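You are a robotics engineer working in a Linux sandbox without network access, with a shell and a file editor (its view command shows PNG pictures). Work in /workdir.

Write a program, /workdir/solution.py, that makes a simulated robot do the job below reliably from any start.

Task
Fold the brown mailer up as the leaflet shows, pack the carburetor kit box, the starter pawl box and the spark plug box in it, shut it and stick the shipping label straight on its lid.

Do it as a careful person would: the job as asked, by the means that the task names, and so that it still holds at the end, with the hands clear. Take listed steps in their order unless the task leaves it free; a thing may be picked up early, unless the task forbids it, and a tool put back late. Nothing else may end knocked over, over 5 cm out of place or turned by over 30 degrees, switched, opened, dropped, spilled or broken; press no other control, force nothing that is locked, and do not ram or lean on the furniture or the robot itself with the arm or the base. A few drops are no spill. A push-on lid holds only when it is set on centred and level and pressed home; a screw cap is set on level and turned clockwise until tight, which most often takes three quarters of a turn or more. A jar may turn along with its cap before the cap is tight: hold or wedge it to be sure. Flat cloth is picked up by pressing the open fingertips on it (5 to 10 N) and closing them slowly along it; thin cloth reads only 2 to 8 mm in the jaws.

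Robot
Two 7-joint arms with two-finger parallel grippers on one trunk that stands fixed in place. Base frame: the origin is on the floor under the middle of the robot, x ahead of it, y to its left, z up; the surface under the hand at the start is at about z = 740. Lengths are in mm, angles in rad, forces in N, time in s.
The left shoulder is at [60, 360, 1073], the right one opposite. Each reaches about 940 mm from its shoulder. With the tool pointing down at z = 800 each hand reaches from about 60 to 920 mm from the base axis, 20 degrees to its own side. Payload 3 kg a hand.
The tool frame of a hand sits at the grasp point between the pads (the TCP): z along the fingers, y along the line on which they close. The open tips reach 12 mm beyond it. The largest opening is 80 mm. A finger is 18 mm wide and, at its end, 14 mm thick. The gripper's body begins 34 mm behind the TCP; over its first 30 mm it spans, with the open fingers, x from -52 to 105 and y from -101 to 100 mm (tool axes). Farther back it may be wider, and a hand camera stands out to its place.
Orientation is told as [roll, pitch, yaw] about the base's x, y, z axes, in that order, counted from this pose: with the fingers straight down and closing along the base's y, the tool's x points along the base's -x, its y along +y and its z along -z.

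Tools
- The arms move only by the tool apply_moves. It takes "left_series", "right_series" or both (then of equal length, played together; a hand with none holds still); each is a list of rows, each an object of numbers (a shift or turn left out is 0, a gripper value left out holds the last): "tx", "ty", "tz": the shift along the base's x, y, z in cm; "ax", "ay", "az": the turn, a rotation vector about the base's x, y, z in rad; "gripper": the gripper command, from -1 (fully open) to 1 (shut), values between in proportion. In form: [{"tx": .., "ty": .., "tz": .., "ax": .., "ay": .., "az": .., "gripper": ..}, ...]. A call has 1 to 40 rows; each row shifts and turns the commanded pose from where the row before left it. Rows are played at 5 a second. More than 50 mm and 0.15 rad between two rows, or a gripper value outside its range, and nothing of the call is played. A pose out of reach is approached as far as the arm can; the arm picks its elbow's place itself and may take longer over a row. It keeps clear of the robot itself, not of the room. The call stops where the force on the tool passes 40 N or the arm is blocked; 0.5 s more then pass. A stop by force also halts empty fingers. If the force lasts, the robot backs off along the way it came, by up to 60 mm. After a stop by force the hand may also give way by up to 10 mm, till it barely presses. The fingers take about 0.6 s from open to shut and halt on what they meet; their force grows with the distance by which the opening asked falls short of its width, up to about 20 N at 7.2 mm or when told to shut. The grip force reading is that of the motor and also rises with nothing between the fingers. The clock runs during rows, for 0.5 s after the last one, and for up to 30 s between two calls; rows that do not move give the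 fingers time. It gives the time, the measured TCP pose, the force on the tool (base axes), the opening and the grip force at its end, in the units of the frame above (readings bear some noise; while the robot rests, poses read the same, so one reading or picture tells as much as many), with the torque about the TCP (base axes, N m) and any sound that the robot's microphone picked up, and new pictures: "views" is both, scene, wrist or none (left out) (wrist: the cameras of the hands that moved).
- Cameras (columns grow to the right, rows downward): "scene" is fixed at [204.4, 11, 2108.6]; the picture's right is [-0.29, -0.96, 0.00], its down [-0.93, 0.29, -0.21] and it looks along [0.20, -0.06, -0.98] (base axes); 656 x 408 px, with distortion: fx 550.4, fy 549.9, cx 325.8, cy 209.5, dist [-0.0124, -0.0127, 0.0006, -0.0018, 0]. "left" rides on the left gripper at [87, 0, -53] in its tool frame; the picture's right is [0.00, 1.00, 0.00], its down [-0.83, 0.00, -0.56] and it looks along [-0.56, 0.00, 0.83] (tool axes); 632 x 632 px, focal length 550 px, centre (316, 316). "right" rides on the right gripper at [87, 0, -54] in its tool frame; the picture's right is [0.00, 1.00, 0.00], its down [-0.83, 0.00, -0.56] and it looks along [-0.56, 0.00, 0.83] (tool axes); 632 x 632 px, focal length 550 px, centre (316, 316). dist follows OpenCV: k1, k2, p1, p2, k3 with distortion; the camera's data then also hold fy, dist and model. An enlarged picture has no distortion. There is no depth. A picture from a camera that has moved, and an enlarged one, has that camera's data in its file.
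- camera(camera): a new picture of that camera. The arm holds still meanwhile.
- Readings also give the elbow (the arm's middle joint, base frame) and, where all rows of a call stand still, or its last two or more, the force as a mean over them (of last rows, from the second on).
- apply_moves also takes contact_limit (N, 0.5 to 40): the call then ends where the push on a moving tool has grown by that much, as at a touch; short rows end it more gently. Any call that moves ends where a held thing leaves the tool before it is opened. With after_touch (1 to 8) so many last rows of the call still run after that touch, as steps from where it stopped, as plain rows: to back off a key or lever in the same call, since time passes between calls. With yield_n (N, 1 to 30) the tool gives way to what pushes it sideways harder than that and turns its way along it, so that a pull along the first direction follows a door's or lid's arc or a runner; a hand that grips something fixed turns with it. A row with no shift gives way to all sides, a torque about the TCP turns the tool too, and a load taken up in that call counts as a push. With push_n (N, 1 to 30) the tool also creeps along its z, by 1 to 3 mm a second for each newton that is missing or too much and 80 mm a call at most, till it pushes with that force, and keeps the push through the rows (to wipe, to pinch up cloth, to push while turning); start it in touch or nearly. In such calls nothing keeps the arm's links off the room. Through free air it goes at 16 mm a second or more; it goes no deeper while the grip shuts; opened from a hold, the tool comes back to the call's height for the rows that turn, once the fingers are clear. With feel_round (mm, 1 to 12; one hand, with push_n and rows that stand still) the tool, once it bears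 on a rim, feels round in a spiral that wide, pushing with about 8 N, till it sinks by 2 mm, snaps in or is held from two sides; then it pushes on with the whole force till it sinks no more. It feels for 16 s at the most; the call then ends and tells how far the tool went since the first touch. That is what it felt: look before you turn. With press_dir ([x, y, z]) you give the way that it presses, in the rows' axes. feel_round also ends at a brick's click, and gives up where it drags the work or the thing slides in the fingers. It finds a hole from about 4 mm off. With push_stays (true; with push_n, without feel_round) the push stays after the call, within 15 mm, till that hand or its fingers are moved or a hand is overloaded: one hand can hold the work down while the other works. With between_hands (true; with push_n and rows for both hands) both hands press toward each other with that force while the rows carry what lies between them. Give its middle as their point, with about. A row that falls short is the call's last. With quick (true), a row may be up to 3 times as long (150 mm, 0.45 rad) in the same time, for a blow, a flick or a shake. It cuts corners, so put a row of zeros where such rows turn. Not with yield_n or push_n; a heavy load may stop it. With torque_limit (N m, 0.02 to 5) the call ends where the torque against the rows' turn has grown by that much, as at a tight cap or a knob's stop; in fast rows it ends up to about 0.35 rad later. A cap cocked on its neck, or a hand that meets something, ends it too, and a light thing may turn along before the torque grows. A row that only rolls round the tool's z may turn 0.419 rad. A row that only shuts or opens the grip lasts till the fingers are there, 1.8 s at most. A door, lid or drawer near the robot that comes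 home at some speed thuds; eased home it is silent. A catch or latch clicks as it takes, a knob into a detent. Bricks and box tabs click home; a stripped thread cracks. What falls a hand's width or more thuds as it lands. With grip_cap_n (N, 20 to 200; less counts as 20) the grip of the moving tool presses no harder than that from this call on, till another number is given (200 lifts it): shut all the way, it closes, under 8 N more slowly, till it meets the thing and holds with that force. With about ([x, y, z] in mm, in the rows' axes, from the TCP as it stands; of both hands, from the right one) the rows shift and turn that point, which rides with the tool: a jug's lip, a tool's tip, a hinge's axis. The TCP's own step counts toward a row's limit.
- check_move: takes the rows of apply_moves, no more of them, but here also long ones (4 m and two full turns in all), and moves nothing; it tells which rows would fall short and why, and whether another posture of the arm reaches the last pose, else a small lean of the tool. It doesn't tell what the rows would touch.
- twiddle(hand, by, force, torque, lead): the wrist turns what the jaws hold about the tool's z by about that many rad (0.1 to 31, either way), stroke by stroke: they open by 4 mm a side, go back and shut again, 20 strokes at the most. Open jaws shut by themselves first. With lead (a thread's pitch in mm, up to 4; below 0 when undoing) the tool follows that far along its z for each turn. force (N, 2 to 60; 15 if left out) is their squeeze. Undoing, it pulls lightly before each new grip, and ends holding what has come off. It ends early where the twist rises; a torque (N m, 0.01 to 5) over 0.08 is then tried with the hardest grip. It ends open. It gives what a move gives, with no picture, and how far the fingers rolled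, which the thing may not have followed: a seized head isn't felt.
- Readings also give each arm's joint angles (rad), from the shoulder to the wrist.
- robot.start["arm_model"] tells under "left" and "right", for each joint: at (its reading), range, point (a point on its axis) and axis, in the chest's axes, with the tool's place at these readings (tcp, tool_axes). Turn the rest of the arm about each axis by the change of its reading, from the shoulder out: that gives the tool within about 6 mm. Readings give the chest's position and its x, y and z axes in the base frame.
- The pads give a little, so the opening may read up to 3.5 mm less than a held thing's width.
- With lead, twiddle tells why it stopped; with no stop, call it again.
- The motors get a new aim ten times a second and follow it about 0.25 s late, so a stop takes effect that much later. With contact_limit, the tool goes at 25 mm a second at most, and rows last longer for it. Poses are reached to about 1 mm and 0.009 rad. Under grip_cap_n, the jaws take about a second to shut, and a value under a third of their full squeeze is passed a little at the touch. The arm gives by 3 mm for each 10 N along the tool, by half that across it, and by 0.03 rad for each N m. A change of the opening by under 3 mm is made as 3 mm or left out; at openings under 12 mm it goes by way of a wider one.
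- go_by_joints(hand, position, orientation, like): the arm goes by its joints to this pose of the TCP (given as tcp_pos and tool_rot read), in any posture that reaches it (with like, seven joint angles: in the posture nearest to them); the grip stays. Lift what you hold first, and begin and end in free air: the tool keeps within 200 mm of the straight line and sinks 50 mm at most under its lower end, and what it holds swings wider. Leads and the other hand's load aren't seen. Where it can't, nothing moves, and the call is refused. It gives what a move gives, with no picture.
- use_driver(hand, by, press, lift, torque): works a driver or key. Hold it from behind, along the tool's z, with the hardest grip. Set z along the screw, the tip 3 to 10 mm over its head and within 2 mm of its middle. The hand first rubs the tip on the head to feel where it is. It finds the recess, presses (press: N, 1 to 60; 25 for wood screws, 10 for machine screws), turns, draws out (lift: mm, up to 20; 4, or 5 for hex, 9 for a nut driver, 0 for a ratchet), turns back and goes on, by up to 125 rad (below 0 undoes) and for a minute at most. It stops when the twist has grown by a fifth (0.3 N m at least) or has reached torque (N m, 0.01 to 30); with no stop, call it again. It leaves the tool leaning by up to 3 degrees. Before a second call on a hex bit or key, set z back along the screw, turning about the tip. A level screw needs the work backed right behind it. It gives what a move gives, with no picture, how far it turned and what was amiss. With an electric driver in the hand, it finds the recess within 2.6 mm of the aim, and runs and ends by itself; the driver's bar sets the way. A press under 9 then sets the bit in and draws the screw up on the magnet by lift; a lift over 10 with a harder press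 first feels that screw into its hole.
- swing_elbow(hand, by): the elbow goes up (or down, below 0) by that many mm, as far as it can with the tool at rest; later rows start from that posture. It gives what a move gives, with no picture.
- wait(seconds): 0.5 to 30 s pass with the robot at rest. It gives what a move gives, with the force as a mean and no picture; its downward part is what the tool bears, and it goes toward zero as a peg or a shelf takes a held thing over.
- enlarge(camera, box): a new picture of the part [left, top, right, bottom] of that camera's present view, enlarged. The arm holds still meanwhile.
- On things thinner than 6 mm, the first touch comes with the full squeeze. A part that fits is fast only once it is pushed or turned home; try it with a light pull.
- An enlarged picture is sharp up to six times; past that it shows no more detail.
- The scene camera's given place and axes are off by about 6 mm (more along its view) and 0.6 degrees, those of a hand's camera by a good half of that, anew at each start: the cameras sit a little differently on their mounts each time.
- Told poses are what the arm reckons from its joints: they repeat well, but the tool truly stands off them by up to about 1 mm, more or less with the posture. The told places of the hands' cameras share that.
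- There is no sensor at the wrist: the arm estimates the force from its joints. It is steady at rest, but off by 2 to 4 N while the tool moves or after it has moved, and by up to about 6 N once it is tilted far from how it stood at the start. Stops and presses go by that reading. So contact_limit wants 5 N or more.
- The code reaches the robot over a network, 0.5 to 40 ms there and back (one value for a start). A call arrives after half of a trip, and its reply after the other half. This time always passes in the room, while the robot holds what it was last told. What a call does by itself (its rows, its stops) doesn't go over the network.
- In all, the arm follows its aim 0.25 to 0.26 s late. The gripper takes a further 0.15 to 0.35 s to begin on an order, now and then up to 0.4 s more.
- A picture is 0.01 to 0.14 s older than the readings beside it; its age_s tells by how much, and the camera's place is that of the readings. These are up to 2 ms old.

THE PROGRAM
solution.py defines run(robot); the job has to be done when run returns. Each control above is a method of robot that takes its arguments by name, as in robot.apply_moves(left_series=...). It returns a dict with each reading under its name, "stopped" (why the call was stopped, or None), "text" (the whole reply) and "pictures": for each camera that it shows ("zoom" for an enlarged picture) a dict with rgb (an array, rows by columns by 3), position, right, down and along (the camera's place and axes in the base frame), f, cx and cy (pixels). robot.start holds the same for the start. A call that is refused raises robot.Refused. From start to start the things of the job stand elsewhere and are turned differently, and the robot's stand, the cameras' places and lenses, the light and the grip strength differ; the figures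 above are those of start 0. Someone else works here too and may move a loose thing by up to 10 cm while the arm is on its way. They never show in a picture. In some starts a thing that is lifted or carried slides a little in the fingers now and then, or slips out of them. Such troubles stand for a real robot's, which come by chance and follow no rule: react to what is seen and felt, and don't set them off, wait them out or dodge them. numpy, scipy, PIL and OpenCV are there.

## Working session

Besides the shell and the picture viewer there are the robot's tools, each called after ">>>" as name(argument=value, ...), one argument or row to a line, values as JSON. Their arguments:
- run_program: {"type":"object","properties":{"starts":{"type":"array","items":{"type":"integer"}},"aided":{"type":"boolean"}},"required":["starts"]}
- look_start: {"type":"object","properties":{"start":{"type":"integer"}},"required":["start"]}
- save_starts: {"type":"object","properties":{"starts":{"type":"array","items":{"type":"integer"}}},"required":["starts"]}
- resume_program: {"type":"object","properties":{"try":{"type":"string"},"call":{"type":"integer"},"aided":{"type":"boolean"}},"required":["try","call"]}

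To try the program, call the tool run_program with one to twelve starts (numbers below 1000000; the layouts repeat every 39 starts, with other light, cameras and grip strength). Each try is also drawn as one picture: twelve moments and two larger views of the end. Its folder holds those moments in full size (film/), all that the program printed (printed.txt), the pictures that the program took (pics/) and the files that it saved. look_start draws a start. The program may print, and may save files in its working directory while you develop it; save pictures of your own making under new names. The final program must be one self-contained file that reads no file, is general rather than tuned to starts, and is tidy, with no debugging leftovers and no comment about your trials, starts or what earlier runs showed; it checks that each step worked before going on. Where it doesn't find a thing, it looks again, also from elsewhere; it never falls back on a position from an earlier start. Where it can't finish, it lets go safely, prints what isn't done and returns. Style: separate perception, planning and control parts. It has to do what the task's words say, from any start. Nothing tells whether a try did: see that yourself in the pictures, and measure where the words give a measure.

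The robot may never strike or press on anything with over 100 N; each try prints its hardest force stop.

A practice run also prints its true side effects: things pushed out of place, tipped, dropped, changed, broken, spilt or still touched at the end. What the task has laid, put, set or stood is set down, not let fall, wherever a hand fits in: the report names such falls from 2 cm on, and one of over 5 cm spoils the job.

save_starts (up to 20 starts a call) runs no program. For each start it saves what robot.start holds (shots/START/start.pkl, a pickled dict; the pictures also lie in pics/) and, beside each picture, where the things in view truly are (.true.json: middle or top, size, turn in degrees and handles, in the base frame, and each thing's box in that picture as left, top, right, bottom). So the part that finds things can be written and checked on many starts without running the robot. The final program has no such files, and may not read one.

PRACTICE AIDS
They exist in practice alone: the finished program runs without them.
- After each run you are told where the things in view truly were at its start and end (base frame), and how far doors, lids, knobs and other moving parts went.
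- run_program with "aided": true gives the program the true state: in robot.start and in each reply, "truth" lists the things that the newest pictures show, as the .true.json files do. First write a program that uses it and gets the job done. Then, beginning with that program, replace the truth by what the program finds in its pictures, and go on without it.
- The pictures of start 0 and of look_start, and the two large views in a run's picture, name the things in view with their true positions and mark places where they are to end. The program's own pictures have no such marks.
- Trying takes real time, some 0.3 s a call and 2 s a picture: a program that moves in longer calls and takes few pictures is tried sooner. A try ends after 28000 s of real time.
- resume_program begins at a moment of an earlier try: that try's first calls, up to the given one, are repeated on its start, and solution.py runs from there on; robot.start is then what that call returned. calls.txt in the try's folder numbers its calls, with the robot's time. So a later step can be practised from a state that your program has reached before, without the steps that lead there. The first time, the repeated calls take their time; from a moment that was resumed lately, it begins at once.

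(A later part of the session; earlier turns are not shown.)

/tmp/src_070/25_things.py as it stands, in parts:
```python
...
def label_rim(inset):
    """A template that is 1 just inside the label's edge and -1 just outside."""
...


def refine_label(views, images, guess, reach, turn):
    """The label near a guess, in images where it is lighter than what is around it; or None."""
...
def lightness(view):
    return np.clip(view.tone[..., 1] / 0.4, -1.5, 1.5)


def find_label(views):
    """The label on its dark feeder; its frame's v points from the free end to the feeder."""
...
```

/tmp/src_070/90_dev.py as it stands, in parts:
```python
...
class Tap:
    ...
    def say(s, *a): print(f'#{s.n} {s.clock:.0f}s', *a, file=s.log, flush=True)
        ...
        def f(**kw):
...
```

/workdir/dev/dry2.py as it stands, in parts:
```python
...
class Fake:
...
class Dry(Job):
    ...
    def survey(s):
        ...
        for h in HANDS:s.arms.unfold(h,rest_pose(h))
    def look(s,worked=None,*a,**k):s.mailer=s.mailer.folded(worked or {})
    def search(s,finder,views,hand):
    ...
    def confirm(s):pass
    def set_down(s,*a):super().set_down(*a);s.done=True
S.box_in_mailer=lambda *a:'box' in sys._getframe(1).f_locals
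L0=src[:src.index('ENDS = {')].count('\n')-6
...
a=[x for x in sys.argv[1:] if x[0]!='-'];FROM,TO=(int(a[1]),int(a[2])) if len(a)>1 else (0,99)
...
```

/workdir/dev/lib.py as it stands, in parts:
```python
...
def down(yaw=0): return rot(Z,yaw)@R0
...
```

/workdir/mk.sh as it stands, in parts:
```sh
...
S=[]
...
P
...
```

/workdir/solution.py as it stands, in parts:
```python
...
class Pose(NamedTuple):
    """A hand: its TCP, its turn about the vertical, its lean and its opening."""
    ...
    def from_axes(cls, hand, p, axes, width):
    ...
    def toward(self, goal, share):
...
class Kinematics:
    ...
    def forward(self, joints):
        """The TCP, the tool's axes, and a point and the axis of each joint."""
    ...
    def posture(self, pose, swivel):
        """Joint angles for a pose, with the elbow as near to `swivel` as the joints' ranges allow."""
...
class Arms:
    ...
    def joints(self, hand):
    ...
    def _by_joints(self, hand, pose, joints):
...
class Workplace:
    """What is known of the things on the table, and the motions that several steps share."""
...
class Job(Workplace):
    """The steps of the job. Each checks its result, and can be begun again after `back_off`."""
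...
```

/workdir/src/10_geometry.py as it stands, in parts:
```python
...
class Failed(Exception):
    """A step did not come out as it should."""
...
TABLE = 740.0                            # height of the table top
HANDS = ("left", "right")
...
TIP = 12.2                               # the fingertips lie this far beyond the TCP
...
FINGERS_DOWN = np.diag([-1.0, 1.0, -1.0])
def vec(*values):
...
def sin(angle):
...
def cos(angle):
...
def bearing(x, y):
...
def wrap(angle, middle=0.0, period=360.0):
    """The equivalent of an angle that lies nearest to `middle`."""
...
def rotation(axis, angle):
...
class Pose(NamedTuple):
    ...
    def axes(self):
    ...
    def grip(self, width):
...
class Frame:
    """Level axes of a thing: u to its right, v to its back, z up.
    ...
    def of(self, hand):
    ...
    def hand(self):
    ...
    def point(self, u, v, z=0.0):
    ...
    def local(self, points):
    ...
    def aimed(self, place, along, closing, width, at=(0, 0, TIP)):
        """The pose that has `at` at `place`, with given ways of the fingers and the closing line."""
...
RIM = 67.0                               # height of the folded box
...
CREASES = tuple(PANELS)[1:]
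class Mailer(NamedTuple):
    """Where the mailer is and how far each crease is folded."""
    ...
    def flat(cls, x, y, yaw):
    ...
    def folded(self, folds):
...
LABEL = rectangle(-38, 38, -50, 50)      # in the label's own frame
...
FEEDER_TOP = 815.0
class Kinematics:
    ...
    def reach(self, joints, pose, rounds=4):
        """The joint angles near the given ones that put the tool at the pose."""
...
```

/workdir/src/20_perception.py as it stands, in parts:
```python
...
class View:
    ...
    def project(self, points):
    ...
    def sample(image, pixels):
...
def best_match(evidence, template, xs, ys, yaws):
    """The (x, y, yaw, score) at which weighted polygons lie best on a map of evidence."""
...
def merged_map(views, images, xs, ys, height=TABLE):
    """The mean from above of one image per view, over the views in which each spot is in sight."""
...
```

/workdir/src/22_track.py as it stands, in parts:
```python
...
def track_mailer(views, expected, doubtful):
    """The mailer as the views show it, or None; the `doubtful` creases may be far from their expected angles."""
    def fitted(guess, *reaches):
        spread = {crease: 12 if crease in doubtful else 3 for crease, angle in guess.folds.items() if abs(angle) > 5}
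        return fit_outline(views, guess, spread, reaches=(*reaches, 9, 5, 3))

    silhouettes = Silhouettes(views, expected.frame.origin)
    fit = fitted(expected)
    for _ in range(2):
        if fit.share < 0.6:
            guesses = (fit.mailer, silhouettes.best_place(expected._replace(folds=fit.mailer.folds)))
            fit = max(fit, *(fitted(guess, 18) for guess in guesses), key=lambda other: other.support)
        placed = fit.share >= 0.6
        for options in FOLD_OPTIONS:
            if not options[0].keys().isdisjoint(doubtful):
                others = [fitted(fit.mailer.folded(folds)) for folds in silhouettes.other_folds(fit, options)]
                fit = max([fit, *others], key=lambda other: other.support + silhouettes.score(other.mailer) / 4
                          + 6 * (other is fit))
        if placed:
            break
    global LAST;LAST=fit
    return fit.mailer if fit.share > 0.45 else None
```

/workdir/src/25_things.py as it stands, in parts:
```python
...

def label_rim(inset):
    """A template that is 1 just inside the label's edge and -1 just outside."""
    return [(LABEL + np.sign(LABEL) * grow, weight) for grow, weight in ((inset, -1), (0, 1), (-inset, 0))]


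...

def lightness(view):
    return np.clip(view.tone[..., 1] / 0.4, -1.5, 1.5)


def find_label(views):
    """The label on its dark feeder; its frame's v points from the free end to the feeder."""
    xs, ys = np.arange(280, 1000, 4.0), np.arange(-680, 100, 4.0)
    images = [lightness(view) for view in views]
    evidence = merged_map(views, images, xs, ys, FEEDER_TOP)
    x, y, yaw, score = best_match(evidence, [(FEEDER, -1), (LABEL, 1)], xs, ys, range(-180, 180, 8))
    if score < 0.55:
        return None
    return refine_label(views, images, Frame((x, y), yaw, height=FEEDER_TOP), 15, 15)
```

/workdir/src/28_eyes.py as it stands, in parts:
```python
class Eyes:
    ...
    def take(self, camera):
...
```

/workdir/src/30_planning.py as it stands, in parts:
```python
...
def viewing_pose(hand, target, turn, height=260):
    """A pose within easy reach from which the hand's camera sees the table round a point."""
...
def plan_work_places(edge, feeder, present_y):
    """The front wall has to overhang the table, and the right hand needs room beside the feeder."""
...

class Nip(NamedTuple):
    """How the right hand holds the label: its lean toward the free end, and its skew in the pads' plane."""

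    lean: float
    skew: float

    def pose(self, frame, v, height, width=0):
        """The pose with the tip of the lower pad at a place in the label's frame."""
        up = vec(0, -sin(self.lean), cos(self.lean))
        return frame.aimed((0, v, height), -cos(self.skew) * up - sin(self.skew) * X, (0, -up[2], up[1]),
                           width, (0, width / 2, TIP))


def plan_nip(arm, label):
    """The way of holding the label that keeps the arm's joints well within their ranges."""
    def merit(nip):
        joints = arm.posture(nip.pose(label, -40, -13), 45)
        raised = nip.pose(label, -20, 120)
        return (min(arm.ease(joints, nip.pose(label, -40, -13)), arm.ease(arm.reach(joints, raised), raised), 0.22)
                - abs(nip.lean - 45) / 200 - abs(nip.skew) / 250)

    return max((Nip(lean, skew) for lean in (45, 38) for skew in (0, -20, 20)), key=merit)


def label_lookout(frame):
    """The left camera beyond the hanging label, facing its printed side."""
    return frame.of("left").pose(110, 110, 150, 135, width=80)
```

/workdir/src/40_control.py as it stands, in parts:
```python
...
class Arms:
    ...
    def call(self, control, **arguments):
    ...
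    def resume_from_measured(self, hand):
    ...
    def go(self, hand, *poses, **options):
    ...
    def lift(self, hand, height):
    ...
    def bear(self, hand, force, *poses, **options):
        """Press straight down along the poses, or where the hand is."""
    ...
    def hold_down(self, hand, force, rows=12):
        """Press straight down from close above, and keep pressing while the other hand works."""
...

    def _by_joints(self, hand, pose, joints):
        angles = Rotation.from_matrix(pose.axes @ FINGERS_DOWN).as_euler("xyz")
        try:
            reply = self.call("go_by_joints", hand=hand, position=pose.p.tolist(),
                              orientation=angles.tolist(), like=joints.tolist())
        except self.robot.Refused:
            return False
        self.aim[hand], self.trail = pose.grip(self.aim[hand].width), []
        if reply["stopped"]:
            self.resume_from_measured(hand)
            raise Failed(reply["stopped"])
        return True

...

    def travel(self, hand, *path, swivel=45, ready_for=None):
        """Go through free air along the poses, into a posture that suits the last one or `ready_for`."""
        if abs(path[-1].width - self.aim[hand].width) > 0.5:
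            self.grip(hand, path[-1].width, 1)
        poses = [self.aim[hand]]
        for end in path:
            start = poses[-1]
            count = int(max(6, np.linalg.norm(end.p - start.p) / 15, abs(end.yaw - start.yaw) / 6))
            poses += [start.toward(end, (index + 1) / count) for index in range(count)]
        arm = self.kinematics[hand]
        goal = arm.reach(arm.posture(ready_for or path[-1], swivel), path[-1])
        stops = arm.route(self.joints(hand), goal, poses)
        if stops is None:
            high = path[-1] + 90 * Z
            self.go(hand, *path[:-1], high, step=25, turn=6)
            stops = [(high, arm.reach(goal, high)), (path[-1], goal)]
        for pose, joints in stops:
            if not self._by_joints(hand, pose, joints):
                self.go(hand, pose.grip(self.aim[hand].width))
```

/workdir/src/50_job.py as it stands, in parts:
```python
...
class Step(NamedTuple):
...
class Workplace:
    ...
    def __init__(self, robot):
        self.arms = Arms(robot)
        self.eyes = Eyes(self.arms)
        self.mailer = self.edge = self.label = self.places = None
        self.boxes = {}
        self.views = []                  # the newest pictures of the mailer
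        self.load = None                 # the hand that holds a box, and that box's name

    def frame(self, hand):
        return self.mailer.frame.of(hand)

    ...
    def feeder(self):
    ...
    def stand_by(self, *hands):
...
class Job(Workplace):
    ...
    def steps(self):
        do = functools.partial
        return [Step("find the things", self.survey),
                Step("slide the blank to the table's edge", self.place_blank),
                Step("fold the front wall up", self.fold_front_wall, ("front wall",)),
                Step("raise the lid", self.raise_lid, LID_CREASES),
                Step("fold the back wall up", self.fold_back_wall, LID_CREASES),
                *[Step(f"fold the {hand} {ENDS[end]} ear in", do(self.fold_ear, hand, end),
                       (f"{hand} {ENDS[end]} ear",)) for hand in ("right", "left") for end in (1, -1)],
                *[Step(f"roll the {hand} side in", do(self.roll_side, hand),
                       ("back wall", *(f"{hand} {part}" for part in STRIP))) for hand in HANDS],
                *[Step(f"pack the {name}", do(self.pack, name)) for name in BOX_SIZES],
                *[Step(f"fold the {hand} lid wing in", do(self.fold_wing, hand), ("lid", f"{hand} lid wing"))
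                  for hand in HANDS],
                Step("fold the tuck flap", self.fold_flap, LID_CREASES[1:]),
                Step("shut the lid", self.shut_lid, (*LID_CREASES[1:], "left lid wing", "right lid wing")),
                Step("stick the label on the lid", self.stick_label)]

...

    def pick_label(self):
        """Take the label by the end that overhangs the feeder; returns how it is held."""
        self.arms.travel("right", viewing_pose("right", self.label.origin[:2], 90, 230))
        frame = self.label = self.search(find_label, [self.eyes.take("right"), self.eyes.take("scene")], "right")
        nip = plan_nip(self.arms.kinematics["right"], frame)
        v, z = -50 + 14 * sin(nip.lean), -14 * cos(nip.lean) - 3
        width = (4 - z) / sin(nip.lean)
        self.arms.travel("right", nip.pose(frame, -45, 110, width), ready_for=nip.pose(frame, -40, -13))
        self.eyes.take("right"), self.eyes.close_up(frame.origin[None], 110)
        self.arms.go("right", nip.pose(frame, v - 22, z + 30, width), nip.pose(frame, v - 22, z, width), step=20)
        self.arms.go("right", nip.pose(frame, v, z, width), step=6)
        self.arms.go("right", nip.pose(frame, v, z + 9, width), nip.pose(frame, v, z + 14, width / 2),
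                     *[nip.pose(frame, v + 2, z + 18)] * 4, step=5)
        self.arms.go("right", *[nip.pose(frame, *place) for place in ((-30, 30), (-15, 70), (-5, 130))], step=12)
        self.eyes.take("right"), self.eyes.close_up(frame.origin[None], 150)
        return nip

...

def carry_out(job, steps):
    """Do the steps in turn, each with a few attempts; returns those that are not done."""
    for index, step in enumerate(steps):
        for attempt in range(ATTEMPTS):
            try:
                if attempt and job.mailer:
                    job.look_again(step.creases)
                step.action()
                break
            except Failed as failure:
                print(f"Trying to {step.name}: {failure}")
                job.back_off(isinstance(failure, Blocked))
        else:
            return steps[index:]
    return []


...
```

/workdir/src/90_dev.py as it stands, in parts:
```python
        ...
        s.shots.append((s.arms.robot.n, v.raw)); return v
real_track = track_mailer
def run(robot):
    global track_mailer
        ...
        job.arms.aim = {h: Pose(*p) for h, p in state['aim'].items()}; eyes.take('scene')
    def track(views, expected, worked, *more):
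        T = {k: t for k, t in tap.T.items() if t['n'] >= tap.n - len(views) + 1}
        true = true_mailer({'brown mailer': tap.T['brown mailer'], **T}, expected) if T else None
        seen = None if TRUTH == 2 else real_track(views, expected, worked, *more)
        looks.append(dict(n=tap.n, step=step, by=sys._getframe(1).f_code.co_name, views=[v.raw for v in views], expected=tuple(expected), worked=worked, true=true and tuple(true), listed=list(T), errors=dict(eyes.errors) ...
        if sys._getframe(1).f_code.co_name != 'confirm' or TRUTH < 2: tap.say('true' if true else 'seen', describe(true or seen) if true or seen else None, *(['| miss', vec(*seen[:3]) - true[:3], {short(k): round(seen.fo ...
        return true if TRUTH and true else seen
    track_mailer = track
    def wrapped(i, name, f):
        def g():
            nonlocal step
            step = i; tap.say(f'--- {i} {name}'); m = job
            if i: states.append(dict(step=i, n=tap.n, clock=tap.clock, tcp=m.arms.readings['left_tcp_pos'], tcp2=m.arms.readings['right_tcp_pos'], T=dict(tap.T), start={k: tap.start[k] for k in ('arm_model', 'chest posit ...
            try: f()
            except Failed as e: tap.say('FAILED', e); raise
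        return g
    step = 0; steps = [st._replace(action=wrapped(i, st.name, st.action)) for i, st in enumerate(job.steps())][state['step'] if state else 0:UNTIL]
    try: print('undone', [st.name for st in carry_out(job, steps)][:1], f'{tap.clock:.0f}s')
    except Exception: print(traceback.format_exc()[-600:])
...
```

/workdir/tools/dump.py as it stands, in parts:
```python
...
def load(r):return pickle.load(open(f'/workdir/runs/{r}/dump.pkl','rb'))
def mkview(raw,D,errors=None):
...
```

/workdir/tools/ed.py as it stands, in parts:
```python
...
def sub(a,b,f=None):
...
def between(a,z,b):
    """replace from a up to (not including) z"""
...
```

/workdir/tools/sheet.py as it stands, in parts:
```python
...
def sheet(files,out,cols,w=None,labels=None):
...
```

```bash
cd /workdir; cat tools/ed.py; cat > /tmp/pr.py <<'E'
import sys,time;sys.path.insert(0,'/workdir/tools')
from dump import *
PRINT_CELL=.5
def print_map(view, middle, axes, margin=0, sag=0):
    u, v = np.meshgrid(*(np.arange(-half - margin, half + margin, PRINT_CELL) for half in (35, 47)))
    pixels = view.project(middle + np.stack([u, v, -sag * (np.maximum(v + 17, 0) / 67) ** 1.5], -1) @ axes.T)
    tone = view.sample(view.tone[..., 1], pixels)
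    detail = cv2.GaussianBlur(tone, (0,0), 2) - cv2.GaussianBlur(tone, (0,0), 6)
    return np.clip(detail, -0.12, .12) * (view.sample(view.clear, pixels) > 0.99)
def find_print(view, print_, middle, axes, reach=25, turn=24,sag=0):
    matches = []
    for angle in np.arange(-turn, turn + 1, 1):
        turned = rotation(Z, angle)
        scores = cv2.matchTemplate(print_map(view, middle, axes @ turned, reach,sag), print_, cv2.TM_CCORR)
        _, score, _, spot = cv2.minMaxLoc(scores)
        matches.append((score/(print_**2).sum(), *(turned[:2,:2] @ (vec(*spot) * PRINT_CELL - reach)), angle))
    return vec(*max(matches))
np.set_printoptions(precision=2)
ims=[]
for s in (2,7,14,19,20,24,25,27,32,34,35):
    D=load(f'071_start{s}');S=dict(D['shots']);tr=D['trace'];A=lambda k:[t for t in tr if t['at'] and t['at'][0]==k]
    n=A('pick_label:2172')[0]['n'];v0,vs=mkview(S[n],D),mkview(S[n+1],D);F=find_label([v0,vs]);T=A('pick_label:2172')[0]['truth']['shipping label']
    P=print_map(v0,F.origin,F.axes);ims.append(np.uint8(np.dstack([P*1000+128]*3)))
    n=A('pick_label:2177')[0]['n'];t0=time.time();o=[s,F.local(vec(*T['centre'])),round(wrap(T['yaw']-F.yaw),1),'hover',find_print(mkview(S[n],D),P,F.origin,F.axes),round(time.time()-t0,2)]
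    n=A('pick_label:2183')[0]['n'];o+=['gone',find_print(mkview(S[n],D),P,F.origin,F.axes)[0].round(2)]
    if A('stick_label:2202'):
        t=A('stick_label:2199')[-1];R=Rotation.from_euler('xyz',t['right_tool_rot']).as_matrix()@FINGERS_DOWN;c=t['right_tcp_pos']+R[:,2]*49.5;ax=np.c_[R[:,0],R[:,2],-R[:,1]]
        if np.linalg.det(ax)<0:print('neg')
        if ax[2,2]<0: ax=ax*(-1,1,-1)
        n=A('stick_label:2202')[1]['n'];o+=['hand',*[find_print(mkview(S[n],D),P,c,ax,sag=g) for g in (0,12)]]
        L=D['looks'][-1]
        if L['step']==18 and L['true'] and 'shipping label' in tr[-3]['truth']:
            M=Mailer(*L['true']);f=Frame(M.frame.point(20,2),M.yaw,height=808);T=tr[-3]['truth']['shipping label']
            o+=['\n      lid',find_print(mkview(L['views'][0],D),P,f.origin,f.axes),f.local(vec(*T['centre'])),round(wrap(T['yaw']-f.yaw),1)]
    print(*o)
sheet(ims,'v/lab.png',6)
E
OMP_NUM_THREADS=1 python3 /tmp/pr.py
```

```text
import glob
def sub(a,b,f=None):
    fs=[g for g in ([f] if f else sorted(glob.glob('/workdir/src/*.py'))) if a in open(g).read()]
    assert len(fs)==1 and open(fs[0]).read().count(a)==1,(a[:70],fs)
    s=open(fs[0]).read();open(fs[0],'w').write(s.replace(a,b))
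def between(a,z,b):
    """replace from a up to (not including) z"""
    fs=[g for g in sorted(glob.glob('/workdir/src/*.py')) if a in open(g).read()];assert len(fs)==1,(a,fs)
    s=open(fs[0]).read();assert s.count(a)==1,a;i=s.index(a);j=s.index(z,i+1) if z else len(s);open(fs[0],'w').write(s[:i]+b+s[j:])
2 [ 0.79 -0.68  0.  ] 0.5 hover [1.13 0.   0.5  0.  ] 0.68 gone 0.08 hand [ 0.26 -8.   -4.5   0.  ] [ 0.3  -1.59 -4.97 -1.  ] 
      lid [ 0.14 -5.02 -7.16 24.  ] [-39.72 -34.3    3.  ] -46.4
7 [ 1.77 -0.98  0.  ] 0.5 hover [1.2 1.5 0.  0. ] 0.47 gone 0.13 hand [ 0.31 -0.05  1.5   2.  ] [ 0.36  6.02  0.9  -1.  ] 
      lid [ 0.07  7.67 -1.57 15.  ] [232.56  35.51 -68.  ] -87.0
14 [2.39 0.49 0.  ] 0.5 hover [1.07 1.   0.5  0.  ] 0.49 gone 0.08
19 [ 1.3 -0.6  0. ] 0.0 hover [1.07 0.   0.   0.  ] 0.69 gone 0.09 hand [ 0.31 -8.57  1.05  3.  ] [ 0.43 -4.98  0.67 -2.  ] 
      lid [  0.05 -26.15  10.8   24.  ] [ 147.76 -108.38 -807.  ] -52.0
20 [-0.58 -0.5   0.  ] 0.5 hover [ 1.22 -1.    0.5   0.  ] 0.66 gone 0.14 hand [ 0.36 -4.02  0.36  2.  ] [ 0.46  1.   -0.03 -2.  ] 
      lid [ 1.14  2.08  4.46 -1.  ] [1.2  4.03 0.  ] 0.3
24 [-0.05  0.13  0.  ] 0.0 hover [1.11 0.5  0.5  0.  ] 0.65 gone 0.1 hand [ 0.35 -3.02  0.39  2.  ] [ 0.42  2.   -0.03 -1.  ] 
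      lid [1.22 1.5  5.5  0.  ] [ 1.68  5.2  -2.  ] -0.5
25 [-0.06 -1.    0.  ] 0.5 hover [1.09 0.5  0.5  0.  ] 0.71 gone 0.12 hand [ 0.32 -6.07  1.18  3.  ] [ 0.42 -1.99  0.53 -1.  ]
27 [ 0.64 -0.21  0.  ] 0.5 hover [ 1.13 -0.5   0.    0.  ] 0.67 gone 0.12 hand [ 0.32 -1.55  1.45  2.  ] [ 0.37  3.53  0.88 -2.  ] 
      lid [ 1.15  1.12  6.98 -1.  ] [ 2.18  6.28 -2.  ] 0.1
32 [1.3 0.3 0. ] 0.0 hover [1.09 0.   0.5  0.  ] 0.69 gone 0.15 hand [ 0.27 -5.58  2.31  2.  ] [ 0.28 -0.46  2.51 -1.  ] 
      lid [0.89 1.5  7.   0.  ] [ 1.18  6.26 -2.  ] 0.1
34 [-0.54 -1.18  0.  ] -0.5 hover [1.16 0.   0.   0.  ] 0.69 gone 0.14 hand [ 0.43 -5.91 -2.71  2.  ] [ 0.54 -2.12 -3.43 -2.  ] 
      lid [  0.12  25.79 -22.11   2.  ] [197.7   82.84  72.  ] -173.1
35 [0.87 0.47 0.  ] -0.5 hover [1.06 0.5  0.5  0.  ] 0.68 gone 0.09 hand [ 0.24 -6.    3.    0.  ] [ 0.28  2.55  2.96 -1.  ] 
      lid [  0.01 -22.78  23.84   3.  ] [179.65  39.42 -68.  ] -69.0
```

```bash
cd /workdir; cat > /tmp/e1.py <<'E'
import sys;sys.path.insert(0,'tools')
from ed import *
sub("    global LAST;LAST=fit\n","")
between("def label_rim(inset):","def lightness(view):",'''def refine_label(views, images, frame):
    """The label near a guess, in images where it is lighter than what is around it; or None."""
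    for cell, span, yaws in ((2.0, 15, np.arange(-15, 16, 3)), (0.7, 4, np.arange(-2.5, 2.6, 0.5))):
        xs, ys = (np.arange(middle - span - 72, middle + span + 72, cell) for middle in frame.origin[:2])
        rim = [(LABEL + np.sign(LABEL) * grow * (2 * cell + 1.5), weight) for grow, weight in ((1, -1), (0, 1), (-1, 0))]
        x, y, yaw, score = best_match(merged_map(views, images, xs, ys, FEEDER_TOP), rim, xs, ys, frame.yaw + yaws)
        frame = Frame((x, y), yaw, height=FEEDER_TOP)
    return frame if score > 0.2 else None


''')
between("def lightness(view):","def find_label(views):","")
sub("images = [lightness(view) for view in views]","images = [np.clip(view.tone[..., 1] / 0.4, -1.5, 1.5) for view in views]")
sub('''    if score < 0.55:
        return None
    return refine_label(views, images, Frame((x, y), yaw, height=FEEDER_TOP), 15, 15)
''','''    return refine_label(views, images, Frame((x, y), yaw)) if score > 0.55 else None


PRINT_CELL = 0.5


def print_map(view, middle, axes, margin=0, sag=0):
    """The fine detail of a picture, drawn on a label whose far end hangs down by `sag`."""
    u, v = np.meshgrid(*(np.arange(-half - margin, half + margin, PRINT_CELL) for half in (35, 47)))
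    pixels = view.project(middle + np.stack([u, v, -sag * (np.maximum(v + 17, 0) / 67) ** 1.5], -1) @ axes.T)
    tone = view.sample(view.tone[..., 1], pixels)
    detail = cv2.GaussianBlur(tone, (0, 0), 2) - cv2.GaussianBlur(tone, (0, 0), 6)
    return np.clip(detail, -0.12, 0.12) * (view.sample(view.clear, pixels) > 0.99)


def find_print(view, known, middle, axes, sag=0, reach=25):
    """How far the label with a known print is from a place (across, along, turn); None if it is not there."""
    matches = []
    for angle in range(-24, 25):
        turn = rotation(Z, angle)
        scores = cv2.matchTemplate(print_map(view, middle, axes @ turn, reach, sag), known, cv2.TM_CCORR)
        _, score, _, spot = cv2.minMaxLoc(scores)
        matches.append((score / np.sum(known ** 2), *turn[:2, :2] @ (vec(*spot) * PRINT_CELL - reach), angle))
    score, *offset = max(matches)
    global LASTP;LASTP=vec(score,*offset)
    return vec(*offset) if score > 0.3 else None
''')
between("class Nip(NamedTuple):","def plan_nip(",'''NIP_REACH = 37                           # the held label's middle lies this far beyond the fingertips
LABEL_SAG = 12


class Nip(NamedTuple):
    """How the right hand holds the label: its lean to the free end, and its skew and offset in the pads' plane."""

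    lean: float
    skew: float
    offset: tuple = (0, 0)

    def label_at(self, frame, v, height):
        """The middle and the axes of the label when it is nipped at a place in a frame."""
        axes = frame.axes @ rotation(X, self.lean - 90)
        return frame.point(0, v, height) + NIP_REACH * axes[:, 1], axes

    def pose(self, frame, v, height, width=0):
        """The pose that goes with `label_at`; the lower pad stays where it is as the hand opens."""
        tilt = rotation(X, self.lean - 90)
        return frame.aimed(vec(0, v, height) - tilt[:, :2] @ self.offset, tilt @ rotation(Z, self.skew) @ Y,
                           -tilt[:, 2], width, (0, width / 2, TIP))

    def slid(self, across, along, turn):
        """The nip after the label is seen to have slid in it."""
        beyond = vec(0, NIP_REACH)
        offset = rotation(Z, -turn)[:2, :2] @ (beyond + self.offset + (across, along)) - beyond
        return Nip(self.lean, self.skew - turn, offset)


''')
between("def label_lookout(frame):",None,'''def label_place(mailer):
    """Where the leaflet shows the label on the lid."""
    return Frame(mailer.frame.point(20, 2), mailer.yaw, height=TABLE + RIM + 1)


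def dabbing(place, v, height, lean=25):
    """The left fingertips side by side over the label, leaning away from the right hand."""
    return place.of("left").pose(0, v, height, 180, (0, lean), 28, (-9, 0, TIP))
''')
between("    def pick_label(self):","def carry_out(",'''    def take_label(self):
        """Nip the label by the end that overhangs the feeder."""
        self.arms.travel("right", viewing_pose("right", self.label.origin[:2], 90, 230))
        view, expected = self.eyes.take("right"), self.label
        frame = self.label = self.search(find_label, [view, self.eyes.take("scene")], "right")
        if np.linalg.norm(frame.origin - expected.origin) > 25:
            raise Failed("the label feeder has been moved")
        self.label_print = print_map(view, frame.origin, frame.axes)
        nip = plan_nip(self.arms.kinematics["right"], frame)
        v, z = -50 + 14 * sin(nip.lean), -14 * cos(nip.lean) - 3
        width = (4 - z) / sin(nip.lean)
        self.arms.travel("right", nip.pose(frame, -45, 110, width), ready_for=nip.pose(frame, -40, -13))
        offset = find_print(self.eyes.take("right"), self.label_print, frame.origin, frame.axes)
        if offset is None or abs(offset).max() > 5:
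            raise Failed("the label feeder has been moved")
        self.arms.go("right", nip.pose(frame, v - 22, z + 30, width), nip.pose(frame, v - 22, z, width), step=20)
        self.arms.go("right", nip.pose(frame, v, z, width), step=6)
        self.arms.go("right", nip.pose(frame, v, z + 9, width), nip.pose(frame, v, z + 14, width / 2),
                     *[nip.pose(frame, v + 2, z + 18)] * 4, step=5)
        self.arms.go("right", *[nip.pose(frame, *place) for place in ((-30, 30), (-15, 70), (-5, 130))], step=12)
        if find_print(self.eyes.take("right"), self.label_print, frame.origin, frame.axes) is not None:
            raise Failed("the label stays on the feeder")
        self.nip = nip

    def show_label(self):
        """Hold the label over the lid, and see how it sits in the fingers."""
        place = label_place(self.mailer)
        self.stand_by("left")
        self.arms.travel("right", self.nip.pose(place, -9, 125), ready_for=self.nip.pose(place, -37, 14))
        self.look()
        self.arms.travel("left", dabbing(place, 95, 175, 15), ready_for=dabbing(place, 36, 0))
        offset = find_print(self.eyes.take("left"), self.label_print, *self.nip.label_at(place, -9, 125), LABEL_SAG)
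        self.nip = None if offset is None else self.nip.slid(*offset)
        if self.nip is None:
            raise Failed("the label is not in the fingers")
        self.confirm()

    def lay_label(self):
        """Lay the far end first. The glue holds on to the lower finger, so the left hand pins the label down."""
        if self.label_laid:
            return
        if self.nip is None:
            self.take_label()
        self.show_label()
        place, nipped = label_place(self.mailer), self.nip.pose
        self.arms.go("right", nipped(place, -9, 90), step=15)
        self.nip, self.label_laid = None, True
        self.arms.go("right", *[nipped(place, *spot) for spot in ((-9, 75), (-19, 50), (-37, 14))], step=8)
        self.arms.go("left", dabbing(place, 65, 70), dabbing(place, 36, 22), dabbing(place, 36, 9), step=20)
        self.arms.hold_down("left", 12, 8)
        self.arms.go("right", *[nipped(place, -37, 14, 16)] * 4, nipped(place, -69, 16, 16),
                     nipped(place, -99, 40, 16), step=7)
        self.arms.lift("right", 110)
        self.stand_by("right")

    def label_offset(self):
        """How far the label on the lid is from its place (across, along, turn)."""
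        place = label_place(self.mailer)
        offset = find_print(self.views[0], self.label_print, place.origin, place.axes, reach=40)
        if offset is None:
            raise Failed("the label is not on the lid")
        return offset

    def press_label(self):
        """Dab the label down from the end that sticks already."""
        place = label_place(self.mailer)
        if self.arms.aim["left"].p[2] > place.origin[2] + 40:
            self.arms.travel("left", dabbing(place, 36, 90))
        for v in (24, 8, -8, -24, -36, -47):
            self.arms.go("left", self.arms.aim["left"] + 12 * Z, dabbing(place, v, 8), step=15)
            self.arms.bear("left", 8)
        self.arms.lift("left", 100)
        self.stand_by("left")
        self.look()
        across, along, turn = self.label_offset()
        if abs(turn) > 6 or abs(along) > 11 or abs(across) > 28:
            raise Failed("the label is askew or off the lid's edge")


''')
sub('''                Step("stick the label on the lid", self.stick_label)]''','''                Step("lay the label on the lid", self.lay_label),
                Step("press the label on", self.press_label)]''')
sub('''        self.load = None                 # the hand that holds a box, and that box's name
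''','''        self.load = None                 # the hand that holds a box, and that box's name
        self.nip = None                  # how the right hand holds the label
        self.label_print, self.label_laid = None, False
''')
sub("    track_mailer = track\n","""    track_mailer = track
    global find_print
    def fp(*a, **k):
        r = real_print(*a, **k); t = tap.T.get('shipping label'); tap.say('print', sys._getframe(1).f_code.co_name, np.round(LASTP, 2).tolist(), 'true', t and (vec(*t['centre']) - a[2]) @ a[3], t and round(wrap(t['yaw'] - bearing(*a[3][:2, 0])), 1)); return r
    find_print = fp
""")
sub("real_track = track_mailer\n","real_track = track_mailer; real_print = find_print\n")
E
python3 /tmp/e1.py; cat > /tmp/lab.py <<'E'
import sys
ns=range(39) if sys.argv[1]=='all' else [int(x) for x in sys.argv[1].split(',')];sys.argv=['x','0']
exec(open('/workdir/dev/dry2.py').read().split("if __name__")[0])
for n in ns:
    r=Fake(n);j=Dry(r);ck=r.check;r.check=lambda *a:None
    r.step=0;j.survey();j.places=plan_work_places(j.edge,j.feeder,j.mailer.y)
    j.mailer=Mailer.flat(*j.places.packing,-90).folded({k:90 for k in CREASES});j.boxes={}
    j.stand_by(*HANDS);low=[999]
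    def c(P,q,m,free):
        if free and 'show_label' in r.at and 'right' in m:
            p,R=P['right'];low[0]=min(low[0],(p+R[:,2]*100)[2],p[2]-80)
        ck(P,q,m,free)
    r.check=c;r.step=18;r.worst={};j.lay_label();j.press_label()
    print(n,round(low[0]),{k[0][3:]+' '+k[1]:round(v) for k,v in r.worst.items()})
E
python3 - <<'E'
s=open('/workdir/dev/dry2.py').read()
s=s.replace("S.box_in_mailer=","S.print_map=lambda *a:None\nS.find_print=lambda *a,**k:None if 'offset' in sys._getframe(1).f_locals else vec(0,0,0)\nS.box_in_mailer=")
s=s.replace("def look(s,worked=None,*a,**k):s.mailer=","def look(s,worked=None,*a,**k):s.views=[None];s.mailer=")
open('/workdir/dev/dry2.py','w').write(s)
E
OMP_NUM_THREADS=1 python3 /tmp/lab.py all 2>&1 | cut -c1-330
```

```text
0 862 {}
1 862 {}
2 862 {}
3 862 {}
4 862 {}
5 862 {}
6 861 {}
7 862 {}
8 862 {}
9 859 {}
10 863 {'stand_by:96<lay_label:655T r hand/arm': 25}
11 862 {}
12 862 {}
13 862 {}
14 862 {'take_label:613<lay_label:644T r j6': 4}
15 862 {}
16 862 {}
17 861 {}
18 862 {}
19 862 {}
20 862 {}
21 862 {'show_label:630<lay_label:645 r j4': 0, 'show_label:630<lay_label:645 r reach': -80, 'show_label:630<lay_label:645 r j3': 0, 'show_label:630<lay_label:645 r j2neg': -8, 'show_label:630<lay_label:645T r j3': 3, 'show_label:630<lay_label:645T r j2neg': -5}
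22 862 {}
23 862 {}
24 862 {}
25 862 {}
26 863 {}
27 862 {}
28 862 {}
29 862 {}
30 862 {}
31 862 {}
32 863 {}
33 862 {}
34 862 {'take_label:617<lay_label:644 r j6': 5, 'take_label:618<lay_label:644 r j6': 8}
35 862 {}
36 863 {}
37 860 {}
38 862 {}
```

```bash
cd /workdir; cat > /tmp/l21.py <<'E'
import sys
ns=range(39);sys.argv=['x','0']
exec(open('/workdir/dev/dry2.py').read().split("if __name__")[0])
np.set_printoptions(precision=2)
for n in ns:
    r=Fake(n);j=Dry(r);r.check=lambda *a:None
    r.step=0;j.survey();j.places=plan_work_places(j.edge,j.feeder,j.mailer.y)
    j.mailer=Mailer.flat(*j.places.packing,-90).folded({k:90 for k in CREASES});j.boxes={}
    j.stand_by(*HANDS);K=j.arms.kinematics['right'];rt=K.route;log=[]
    def route(a,b,p):
        x=rt(a,b,p)
        if sys._getframe(1).f_code.co_name=='travel' and x is None:log.append(sys._getframe(2).f_code.co_name)
        return x
    K.route=route
    j.take_label();q=r.q['right'].copy();j.show_label()
    if log or q[5]<.15:print(n,j.label.origin[:2].round(),round(j.label.yaw),j.nip[:2],q,r.q['right'],log)
E
OMP_NUM_THREADS=1 python3 /tmp/l21.py
```

```text
1 [ 741. -347.] -76 (45, np.float64(0.0)) [-0.87  0.63  0.77  1.97 -1.69  0.01 -0.49] [-0.93  0.67  1.73  2.65 -1.86  1.09  0.53] []
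7 [ 675. -340.] -69 (45, np.float64(0.0)) [-0.99  0.54  0.83  2.08 -2.07 -0.11 -0.19] [-0.75  0.67  1.59  2.52 -1.84  1.09  0.51] ['take_label']
10 [ 505. -364.] -82 (38, np.float64(0.0)) [-2.09  0.43  1.77  2.68 -2.    0.09 -0.16] [-0.7   0.67  1.6   2.49 -1.68  1.07  0.44] []
14 [ 474. -442.] -66 (45, np.float64(0.0)) [-2.09  0.56  1.4   2.61 -2.16 -0.22 -0.6 ] [-0.93  0.67  1.73  2.65 -1.86  1.09  0.53] ['take_label']
18 [ 615. -408.] -76 (45, np.float64(0.0)) [-1.55  0.65  1.23  2.32 -2.08  0.06 -0.34] [-0.94  0.68  1.75  2.67 -1.85  1.11  0.54] []
21 [ 496. -531.] -56 (45, np.float64(0.0)) [-2.31  0.67  1.7   2.72  0.3   0.26 -3.12] [-0.93  0.67  1.73  2.65 -1.86  1.09  0.53] ['show_label']
23 [ 683. -301.] -75 (45, np.float64(0.0)) [-1.01  0.56  0.97  2.12 -2.05  0.08 -0.1 ] [-0.93  0.68  1.74  2.66 -1.85  1.1   0.53] []
24 [ 490. -388.] -67 (45, np.float64(0.0)) [-2.07  0.75  1.5   2.7  -2.03  0.06 -0.7 ] [-0.73  0.67  1.63  2.55 -1.82  1.13  0.54] []
28 [ 642. -314.] -65 (45, np.float64(0.0)) [-1.16  0.56  1.02  2.19 -2.11 -0.07 -0.24] [-0.94  0.7   1.8   2.71 -1.83  1.15  0.56] []
31 [ 618. -330.] -63 (45, np.float64(0.0)) [-1.29  0.57  1.09  2.25 -2.11 -0.09 -0.32] [-0.78  0.67  1.66  2.58 -1.83  1.12  0.54] []
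34 [ 750. -348.] -66 (45, np.float64(0.0)) [-1.01  0.76  0.92  2.02 -1.2   0.02 -1.22] [-0.69  0.67  1.55  2.48 -1.84  1.09  0.5 ] []
38 [ 591. -481.] -76 (45, np.float64(0.0)) [-1.59  0.56  1.09  2.27 -2.14 -0.14 -0.34] [-0.98  0.68  1.75  2.67 -1.87  1.08  0.52] ['take_label']
```

```bash
cd /workdir; ./mk.sh "TRUTH=0;UNTIL=19;ATTEMPTS=1" 071_start14:18; cat >> solution.py <<'E'
def exp(self):
    self.take_label(); A=self.arms; K=A.kinematics['right']; q0=A.joints('right'); P0=A.aim['right']; np.set_printoptions(precision=2)
    hov=self.nip.pose(label_place(self.mailer),-4,140); mid=P0.toward(hov,.4)._replace(lean=vec(0,0))+40*Z; g=K.posture(mid,45)
    print('q0',q0,'goal',g)
    def to(q,name):
        p,R=K.forward(q)[:2]; ok=A._by_joints('right',Pose.from_axes('right',p,R,0),q); print(name,ok,q,A.joints('right')); return ok
    for sh in (1,.75,.5,.25):
        if to(q0+(g-q0)*sh,f'share {sh}'):
            to(g,' then goal'); 
            if not to(q0,' back'): to((q0+g)/2,' back half'); to(q0,' back')
    raise Failed('end')
Job.lay_label=exp
Workplace.back_off=lambda *a:None
E
```

```text
ok071_start14 call 511 801.4
```

>>> resume_program(
  try="071_start14",
  call=511,
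  aided=true,
)

```text
start 14: the program ran to its end; ended at 844 s after 27 calls; force stops 3, the hardest at 46 N; side effects: po label is still touched; picture: runs/072_start14/film.png
truly, at the start (base frame, mm): brown mailer middle [474.0, -78.0, 741.0], turned -84.0 degrees; carburetor kit box middle [547.0, 418.0, 748.0], turned 133.0 degrees; brown mailer inside top [478.0, -78.0, 743.0], turned -84.0 degrees; starter pawl box middle [354.0, 226.0, 748.0], turned -28.0 degrees; spark plug box middle [547.0, 274.0, 751.0], turned -97.0 degrees; shipping label middle [474.0, -442.0, 815.0], turned -66.0 degrees; brown mailer right back ear middle [579.0, -190.0, 741.0], turned to 0.0 degrees (shut 90.0, open 0.0); brown mailer right lid wing middle [672.0, -169.0, 741.0], turned to 0.0 degrees (shut 90.0, open 0.0); brown mailer back wall middle [568.0, -68.0, 741.0], turned to -0.0 degrees (shut 90.0, open 0.0); brown mailer lid middle [660.0, -59.0, 741.0], turned to -0.0 degrees (shut 90.0, open 0.0); brown mailer right outer wall middle [488.0, -208.0, 741.0], turned to 0.0 degrees (shut 90.0, open 0.0); brown mailer right wall top middle [491.0, -244.0, 741.0], turned to 0.0 degrees (shut 90.0, open 0.0); brown mailer right inner wall middle [495.0, -279.0, 741.0], turned to 0.0 degrees (shut 90.0, open 0.0); brown mailer left inner wall middle [454.0, 123.0, 741.0], turned to 0.0 degrees (shut 90.0, open 0.0); brown mailer tuck flap middle [748.0, -50.0, 741.0], turned to -0.0 degrees (shut 90.0, open 0.0); brown mailer left wall top middle [457.0, 88.0, 741.0], turned to 0.0 degrees (shut 90.0, open 0.0)
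truly, at the end (base frame, mm): brown mailer middle [431.0, -42.0, 741.0], turned -88.0 degrees; carburetor kit box middle [431.0, 3.0, 751.0], turned -180.0 degrees; brown mailer inside top [435.0, -42.0, 743.0], turned -88.0 degrees; starter pawl box middle [434.0, -84.0, 751.0], turned -1.0 degrees; spark plug box middle [435.0, -41.0, 754.0], turned 1.0 degrees; shipping label middle [491.0, -435.0, 915.0], turned -67.0 degrees; brown mailer left lid wing middle [542.0, 72.0, 851.0], turned to 0.3 degrees (shut 90.0, open 0.0); label feeder middle [504.0, -429.0, 777.0], turned -66.0 degrees; brown mailer left inner wall middle [425.0, 157.0, 756.0], turned to -1.0 degrees (shut 90.0, open 0.0); brown mailer left wall top middle [426.0, 124.0, 743.0], turned to 22.0 degrees (shut 90.0, open 0.0); brown mailer left back ear middle [469.0, 53.0, 778.0], turned to 90.8 degrees (shut 90.0, open 0.0); brown mailer left front ear middle [386.0, 67.0, 774.0], turned to 53.6 degrees (shut 90.0, open 0.0); brown mailer left outer wall middle [427.0, 88.0, 742.0], turned to 0.0 degrees (shut 90.0, open 0.0); brown mailer tuck flap middle [570.0, -38.0, 921.0], turned to 71.1 degrees (shut 90.0, open 0.0); brown mailer lid middle [546.0, -39.0, 850.0], turned to -28.8 degrees (shut 90.0, open 0.0); brown mailer back wall middle [500.0, -40.0, 773.0], turned to 77.9 degrees (shut 90.0, open 0.0)
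truly, parts that move: brown mailer right back ear turns from 90 (shut) to 0 (open) degrees: 0 at the start, -12.2 to 141.8 on the way, 82.7 at the end; brown mailer right lid wing turns from 90 (shut) to 0 (open) degrees: 0 at the start, -8.5 to 1.7 on the way, -1.5 at the end; brown mailer back wall turns from 90 (shut) to 0 (open) degrees: -0 at the start, -0 to 140.8 on the way, 77.9 at the end; brown mailer lid turns from 90 (shut) to 0 (open) degrees: -0 at the start, -51.4 to 9.8 on the way, -28.8 at the end; brown mailer right outer wall turns from 90 (shut) to 0 (open) degrees: 0 at the start, 0 to 91.3 on the way, 42.7 at the end; brown mailer right wall top turns from 90 (shut) to 0 (open) degrees: 0 at the start, -0.1 to 60.9 on the way, 29.8 at the end; brown mailer right inner wall turns from 90 (shut) to 0 (open) degrees: 0 at the start, 0 to 119.2 on the way, 68.9 at the end; brown mailer left inner wall turns from 90 (shut) to 0 (open) degrees: 0 at the start, -1.1 to 13.4 on the way, -1 at the end
q0 [-2.12  0.56  1.41  2.64 -2.08 -0.21 -0.68] goal [-1.81  0.82  2.02  2.61 -0.82  1.13 -1.02]
share 1 False [-1.81  0.82  2.02  2.61 -0.82  1.13 -1.02] [-2.12  0.56  1.41  2.64 -2.08 -0.21 -0.68]
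share 0.75 False [-1.89  0.75  1.87  2.62 -1.13  0.79 -0.93] [-2.12  0.56  1.41  2.64 -2.08 -0.21 -0.68]
share 0.5 True [-1.96  0.69  1.71  2.62 -1.45  0.46 -0.85] [-1.96  0.69  1.71  2.62 -1.45  0.46 -0.85]
 then goal True [-1.81  0.82  2.02  2.61 -0.82  1.13 -1.02] [-1.81  0.83  2.02  2.61 -0.82  1.13 -1.01]
 back False [-2.12  0.56  1.41  2.64 -2.08 -0.21 -0.68] [-1.81  0.83  2.02  2.61 -0.82  1.13 -1.01]
 back half True [-1.96  0.69  1.71  2.62 -1.45  0.46 -0.85] [-1.96  0.69  1.71  2.62 -1.45  0.46 -0.86]
 back True [-2.12  0.56  1.41  2.64 -2.08 -0.21 -0.68] [-2.12  0.55  1.41  2.65 -2.03 -0.21 -0.74]
share 0.25 True [-2.04  0.62  1.56  2.63 -1.77  0.13 -0.77] [-2.04  0.61  1.56  2.63 -1.77  0.12 -0.76]
 then goal True [-1.81  0.82  2.02  2.61 -0.82  1.13 -1.02] [-1.81  0.83  2.02  2.61 -0.82  1.13 -1.01]
 back False [-2.12  0.56  1.41  2.64 -2.08 -0.21 -0.68] [-1.81  0.83  2.02  2.61 -0.82  1.13 -1.01]
 back half True [-1.96  0.69  1.71  2.62 -1.45  0.46 -0.85] [-1.96  0.69  1.71  2.62 -1.45  0.46 -0.85]
 back True [-2.12  0.56  1.41  2.64 -2.08 -0.21 -0.68] [-2.12  0.56  1.41  2.66 -2.03 -0.21 -0.75]
Trying to lay the label on the lid: end
undone ['lay the label on the lid'] 844s
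```

```bash
cd /workdir; cat > /tmp/e2.py <<'E'
import sys;sys.path.insert(0,'tools')
from ed import *
between("    def _by_joints(self, hand, pose, joints):","    def travel(",'''    def _by_joints(self, hand, pose, joints, halvings=2):
        """Go to a posture, in shorter legs if it is refused; returns whether the hand got there."""
        angles = Rotation.from_matrix(pose.axes @ FINGERS_DOWN).as_euler("xyz")
        try:
            reply = self.call("go_by_joints", hand=hand, position=pose.p.tolist(),
                              orientation=angles.tolist(), like=joints.tolist())
        except self.robot.Refused:
            arm, middle = self.kinematics[hand], (self.joints(hand) + joints) / 2
            halfway = Pose.from_axes(hand, *arm.forward(middle)[:2], pose.width)
            halfway += max(min(self.aim[hand].p[2], pose.p[2]) - halfway.p[2], 0) * Z
            return (halvings > 0 and abs(middle - joints).max() > 0.2
                    and self._by_joints(hand, halfway, arm.reach(middle, halfway), halvings - 1)
                    and self._by_joints(hand, pose, joints, halvings - 1))
        self.aim[hand], self.trail = pose.grip(self.aim[hand].width), []
        if reply["stopped"]:
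            self.resume_from_measured(hand)
            raise Failed(reply["stopped"])
        return True

    def unfold(self, hand, pose, swivel=45):
        """Go from any posture to a pose high in free air, with the elbow out."""
        joints = self.kinematics[hand].posture(pose, swivel)
        for share in (0.5, 1.0):
            if self._by_joints(hand, pose, joints):
                break
            self.go(hand, self.aim[hand].toward(pose, share))
        else:
            self._by_joints(hand, pose, joints)

''')
sub('''            high = path[-1] + 90 * Z
            self.go(hand, *path[:-1], high, step=25, turn=6)
            stops = [(high, arm.reach(goal, high)), (path[-1], goal)]
''','''            self.go(hand, self.aim[hand] + 40 * Z)
            stops = [(pose + 90 * Z, arm.reach(goal, pose + 90 * Z, 10)) for pose in path] + [(path[-1], goal)]
''')
E
python3 /tmp/e2.py; OMP_NUM_THREADS=1 python3 /tmp/lab.py 7,14,21,38,34 2>&1 | cut -c1-330; grep -c REFUSED runs/07[01]_*/log.txt | grep -v ':0'; for s in 19 23 25; do sed -n '/--- 1 /,/--- 2 /p' runs/071_start$s/log.txt | cut -c1-220; done
```

```text
7 862 {}
14 862 {'take_label:613<lay_label:644T r j6': 4}
21 862 {}
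38 862 {}
34 862 {'take_label:617<lay_label:644 r j6': 5, 'take_label:618<lay_label:644 r j6': 8}
runs/070_start14/log.txt:3
runs/070_start2/log.txt:1
runs/070_start23/log.txt:1
runs/071_start14/log.txt:3
runs/071_start2/log.txt:2
runs/071_start20/log.txt:1
runs/071_start23/log.txt:1
runs/071_start27/log.txt:1
runs/071_start32/log.txt:1
runs/071_start7/log.txt:1
#30 43s --- 1 slide the blank to the table's edge
#52 78s true 636.5 59.1 -177.7  | miss [ 0.8  0.3 -0.3] {}
#55 85s ['stroke:1844'] STOP stopped in row 14 (right hand): the force on the tool passed its limit at 40 N (the readings are from after the stop); the commanded pose is now the m
#55 85s FAILED stopped in row 14 (right hand): the force on the tool passed its limit at 40 N (the readings are from after the stop); the commanded pose is now the measured one
#67 98s true 547.3 32.5 -137.0  | miss [-0.2  0.3  0.2] {}
#67 98s --- 1 slide the blank to the table's edge
#74 107s true 546.9 33.0 -137.0  | miss [0.4 0.1 0.2] {}
#81 116s true 507.2 10.0 -99.7  | miss [ 0.1  0.4 -0. ] {}
#86 120s true 507.1 10.1 -99.8  | miss [0.3 0.1 0. ] {}
#93 127s true 508.9 8.2 -96.8  | miss [-0.4 -0.1  0.3] {}
#98 129s true 508.9 8.2 -96.8  | miss [-0.2  0.1  0.3] {}
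#105 136s true 508.7 4.3 -93.3  | miss [-0.4  0.2  0.3] {}
#105 136s --- 2 fold the front wall up
#28 40s --- 1 slide the blank to the table's edge
#60 92s true 489.2 164.3 -128.4  | miss [ 0.6  0.  -0.1] {}
#63 99s ['stroke:1844'] STOP stopped in row 15 (left hand): the force on the tool passed its limit at 40 N (the readings are from after the stop); the commanded pose is now the me
#63 99s FAILED stopped in row 15 (left hand): the force on the tool passed its limit at 40 N (the readings are from after the stop); the commanded pose is now the measured one
#76 115s true 413.2 26.5 -96.8  | miss [-0.1  0.5  0. ] {}
#76 115s --- 1 slide the blank to the table's edge
#84 124s true 413.0 26.2 -96.8  | miss [0.  0.4 0.1] {}
#91 131s true 404.0 1.7 -90.6  | miss [ 0.4  0.4 -0.1] {}
#91 131s --- 2 fold the front wall up
#28 40s --- 1 slide the blank to the table's edge
#50 71s true 660.3 -82.3 131.7  | miss [ 0.   0.2 -0. ] {}
#57 81s true 591.6 -3.2 -173.8  | miss [ 0.3 -0.3 -0.1] {}
#63 89s true 590.9 -3.1 -173.6  | miss [ 1.3 -0.4 -0.3] {}
#66 95s ['stroke:1844'] STOP stopped in row 8 (right hand): the force on the tool passed its limit at 40 N (the readings are from after the stop); the commanded pose is now the me
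#66 95s FAILED stopped in row 8 (right hand): the force on the tool passed its limit at 40 N (the readings are from after the stop); the commanded pose is now the measured one
#78 108s true 560.8 8.7 -153.1  | miss [ 1.  -0.2 -0.2] {}
#78 108s --- 1 slide the blank to the table's edge
#85 115s true 560.7 8.8 -153.1  | miss [ 1.2 -0.5 -0.2] {}
#88 120s ['stroke:1844'] STOP stopped in row 5 (right hand): the force on the tool passed its limit at 40 N (the readings are from after the stop); the commanded pose is now the me
#88 120s FAILED stopped in row 5 (right hand): the force on the tool passed its limit at 40 N (the readings are from after the stop); the commanded pose is now the measured one
#100 133s true 542.9 12.9 -140.2  | miss [ 0.9 -0.1 -0.3] {}
#100 133s --- 1 slide the blank to the table's edge
#108 142s true 543.1 13.1 -140.3  | miss [ 1.1 -0.3 -0.3] {}
#115 151s true 508.9 7.6 -97.5  | miss [ 1.4 -0.3  0.1] {}
#120 154s true 509.0 7.7 -97.5  | miss [ 1.5 -0.  -0. ] {}
#127 161s true 503.7 1.1 -91.7  | miss [ 1.   0.2 -0.2] {}
#127 161s --- 2 fold the front wall up
```

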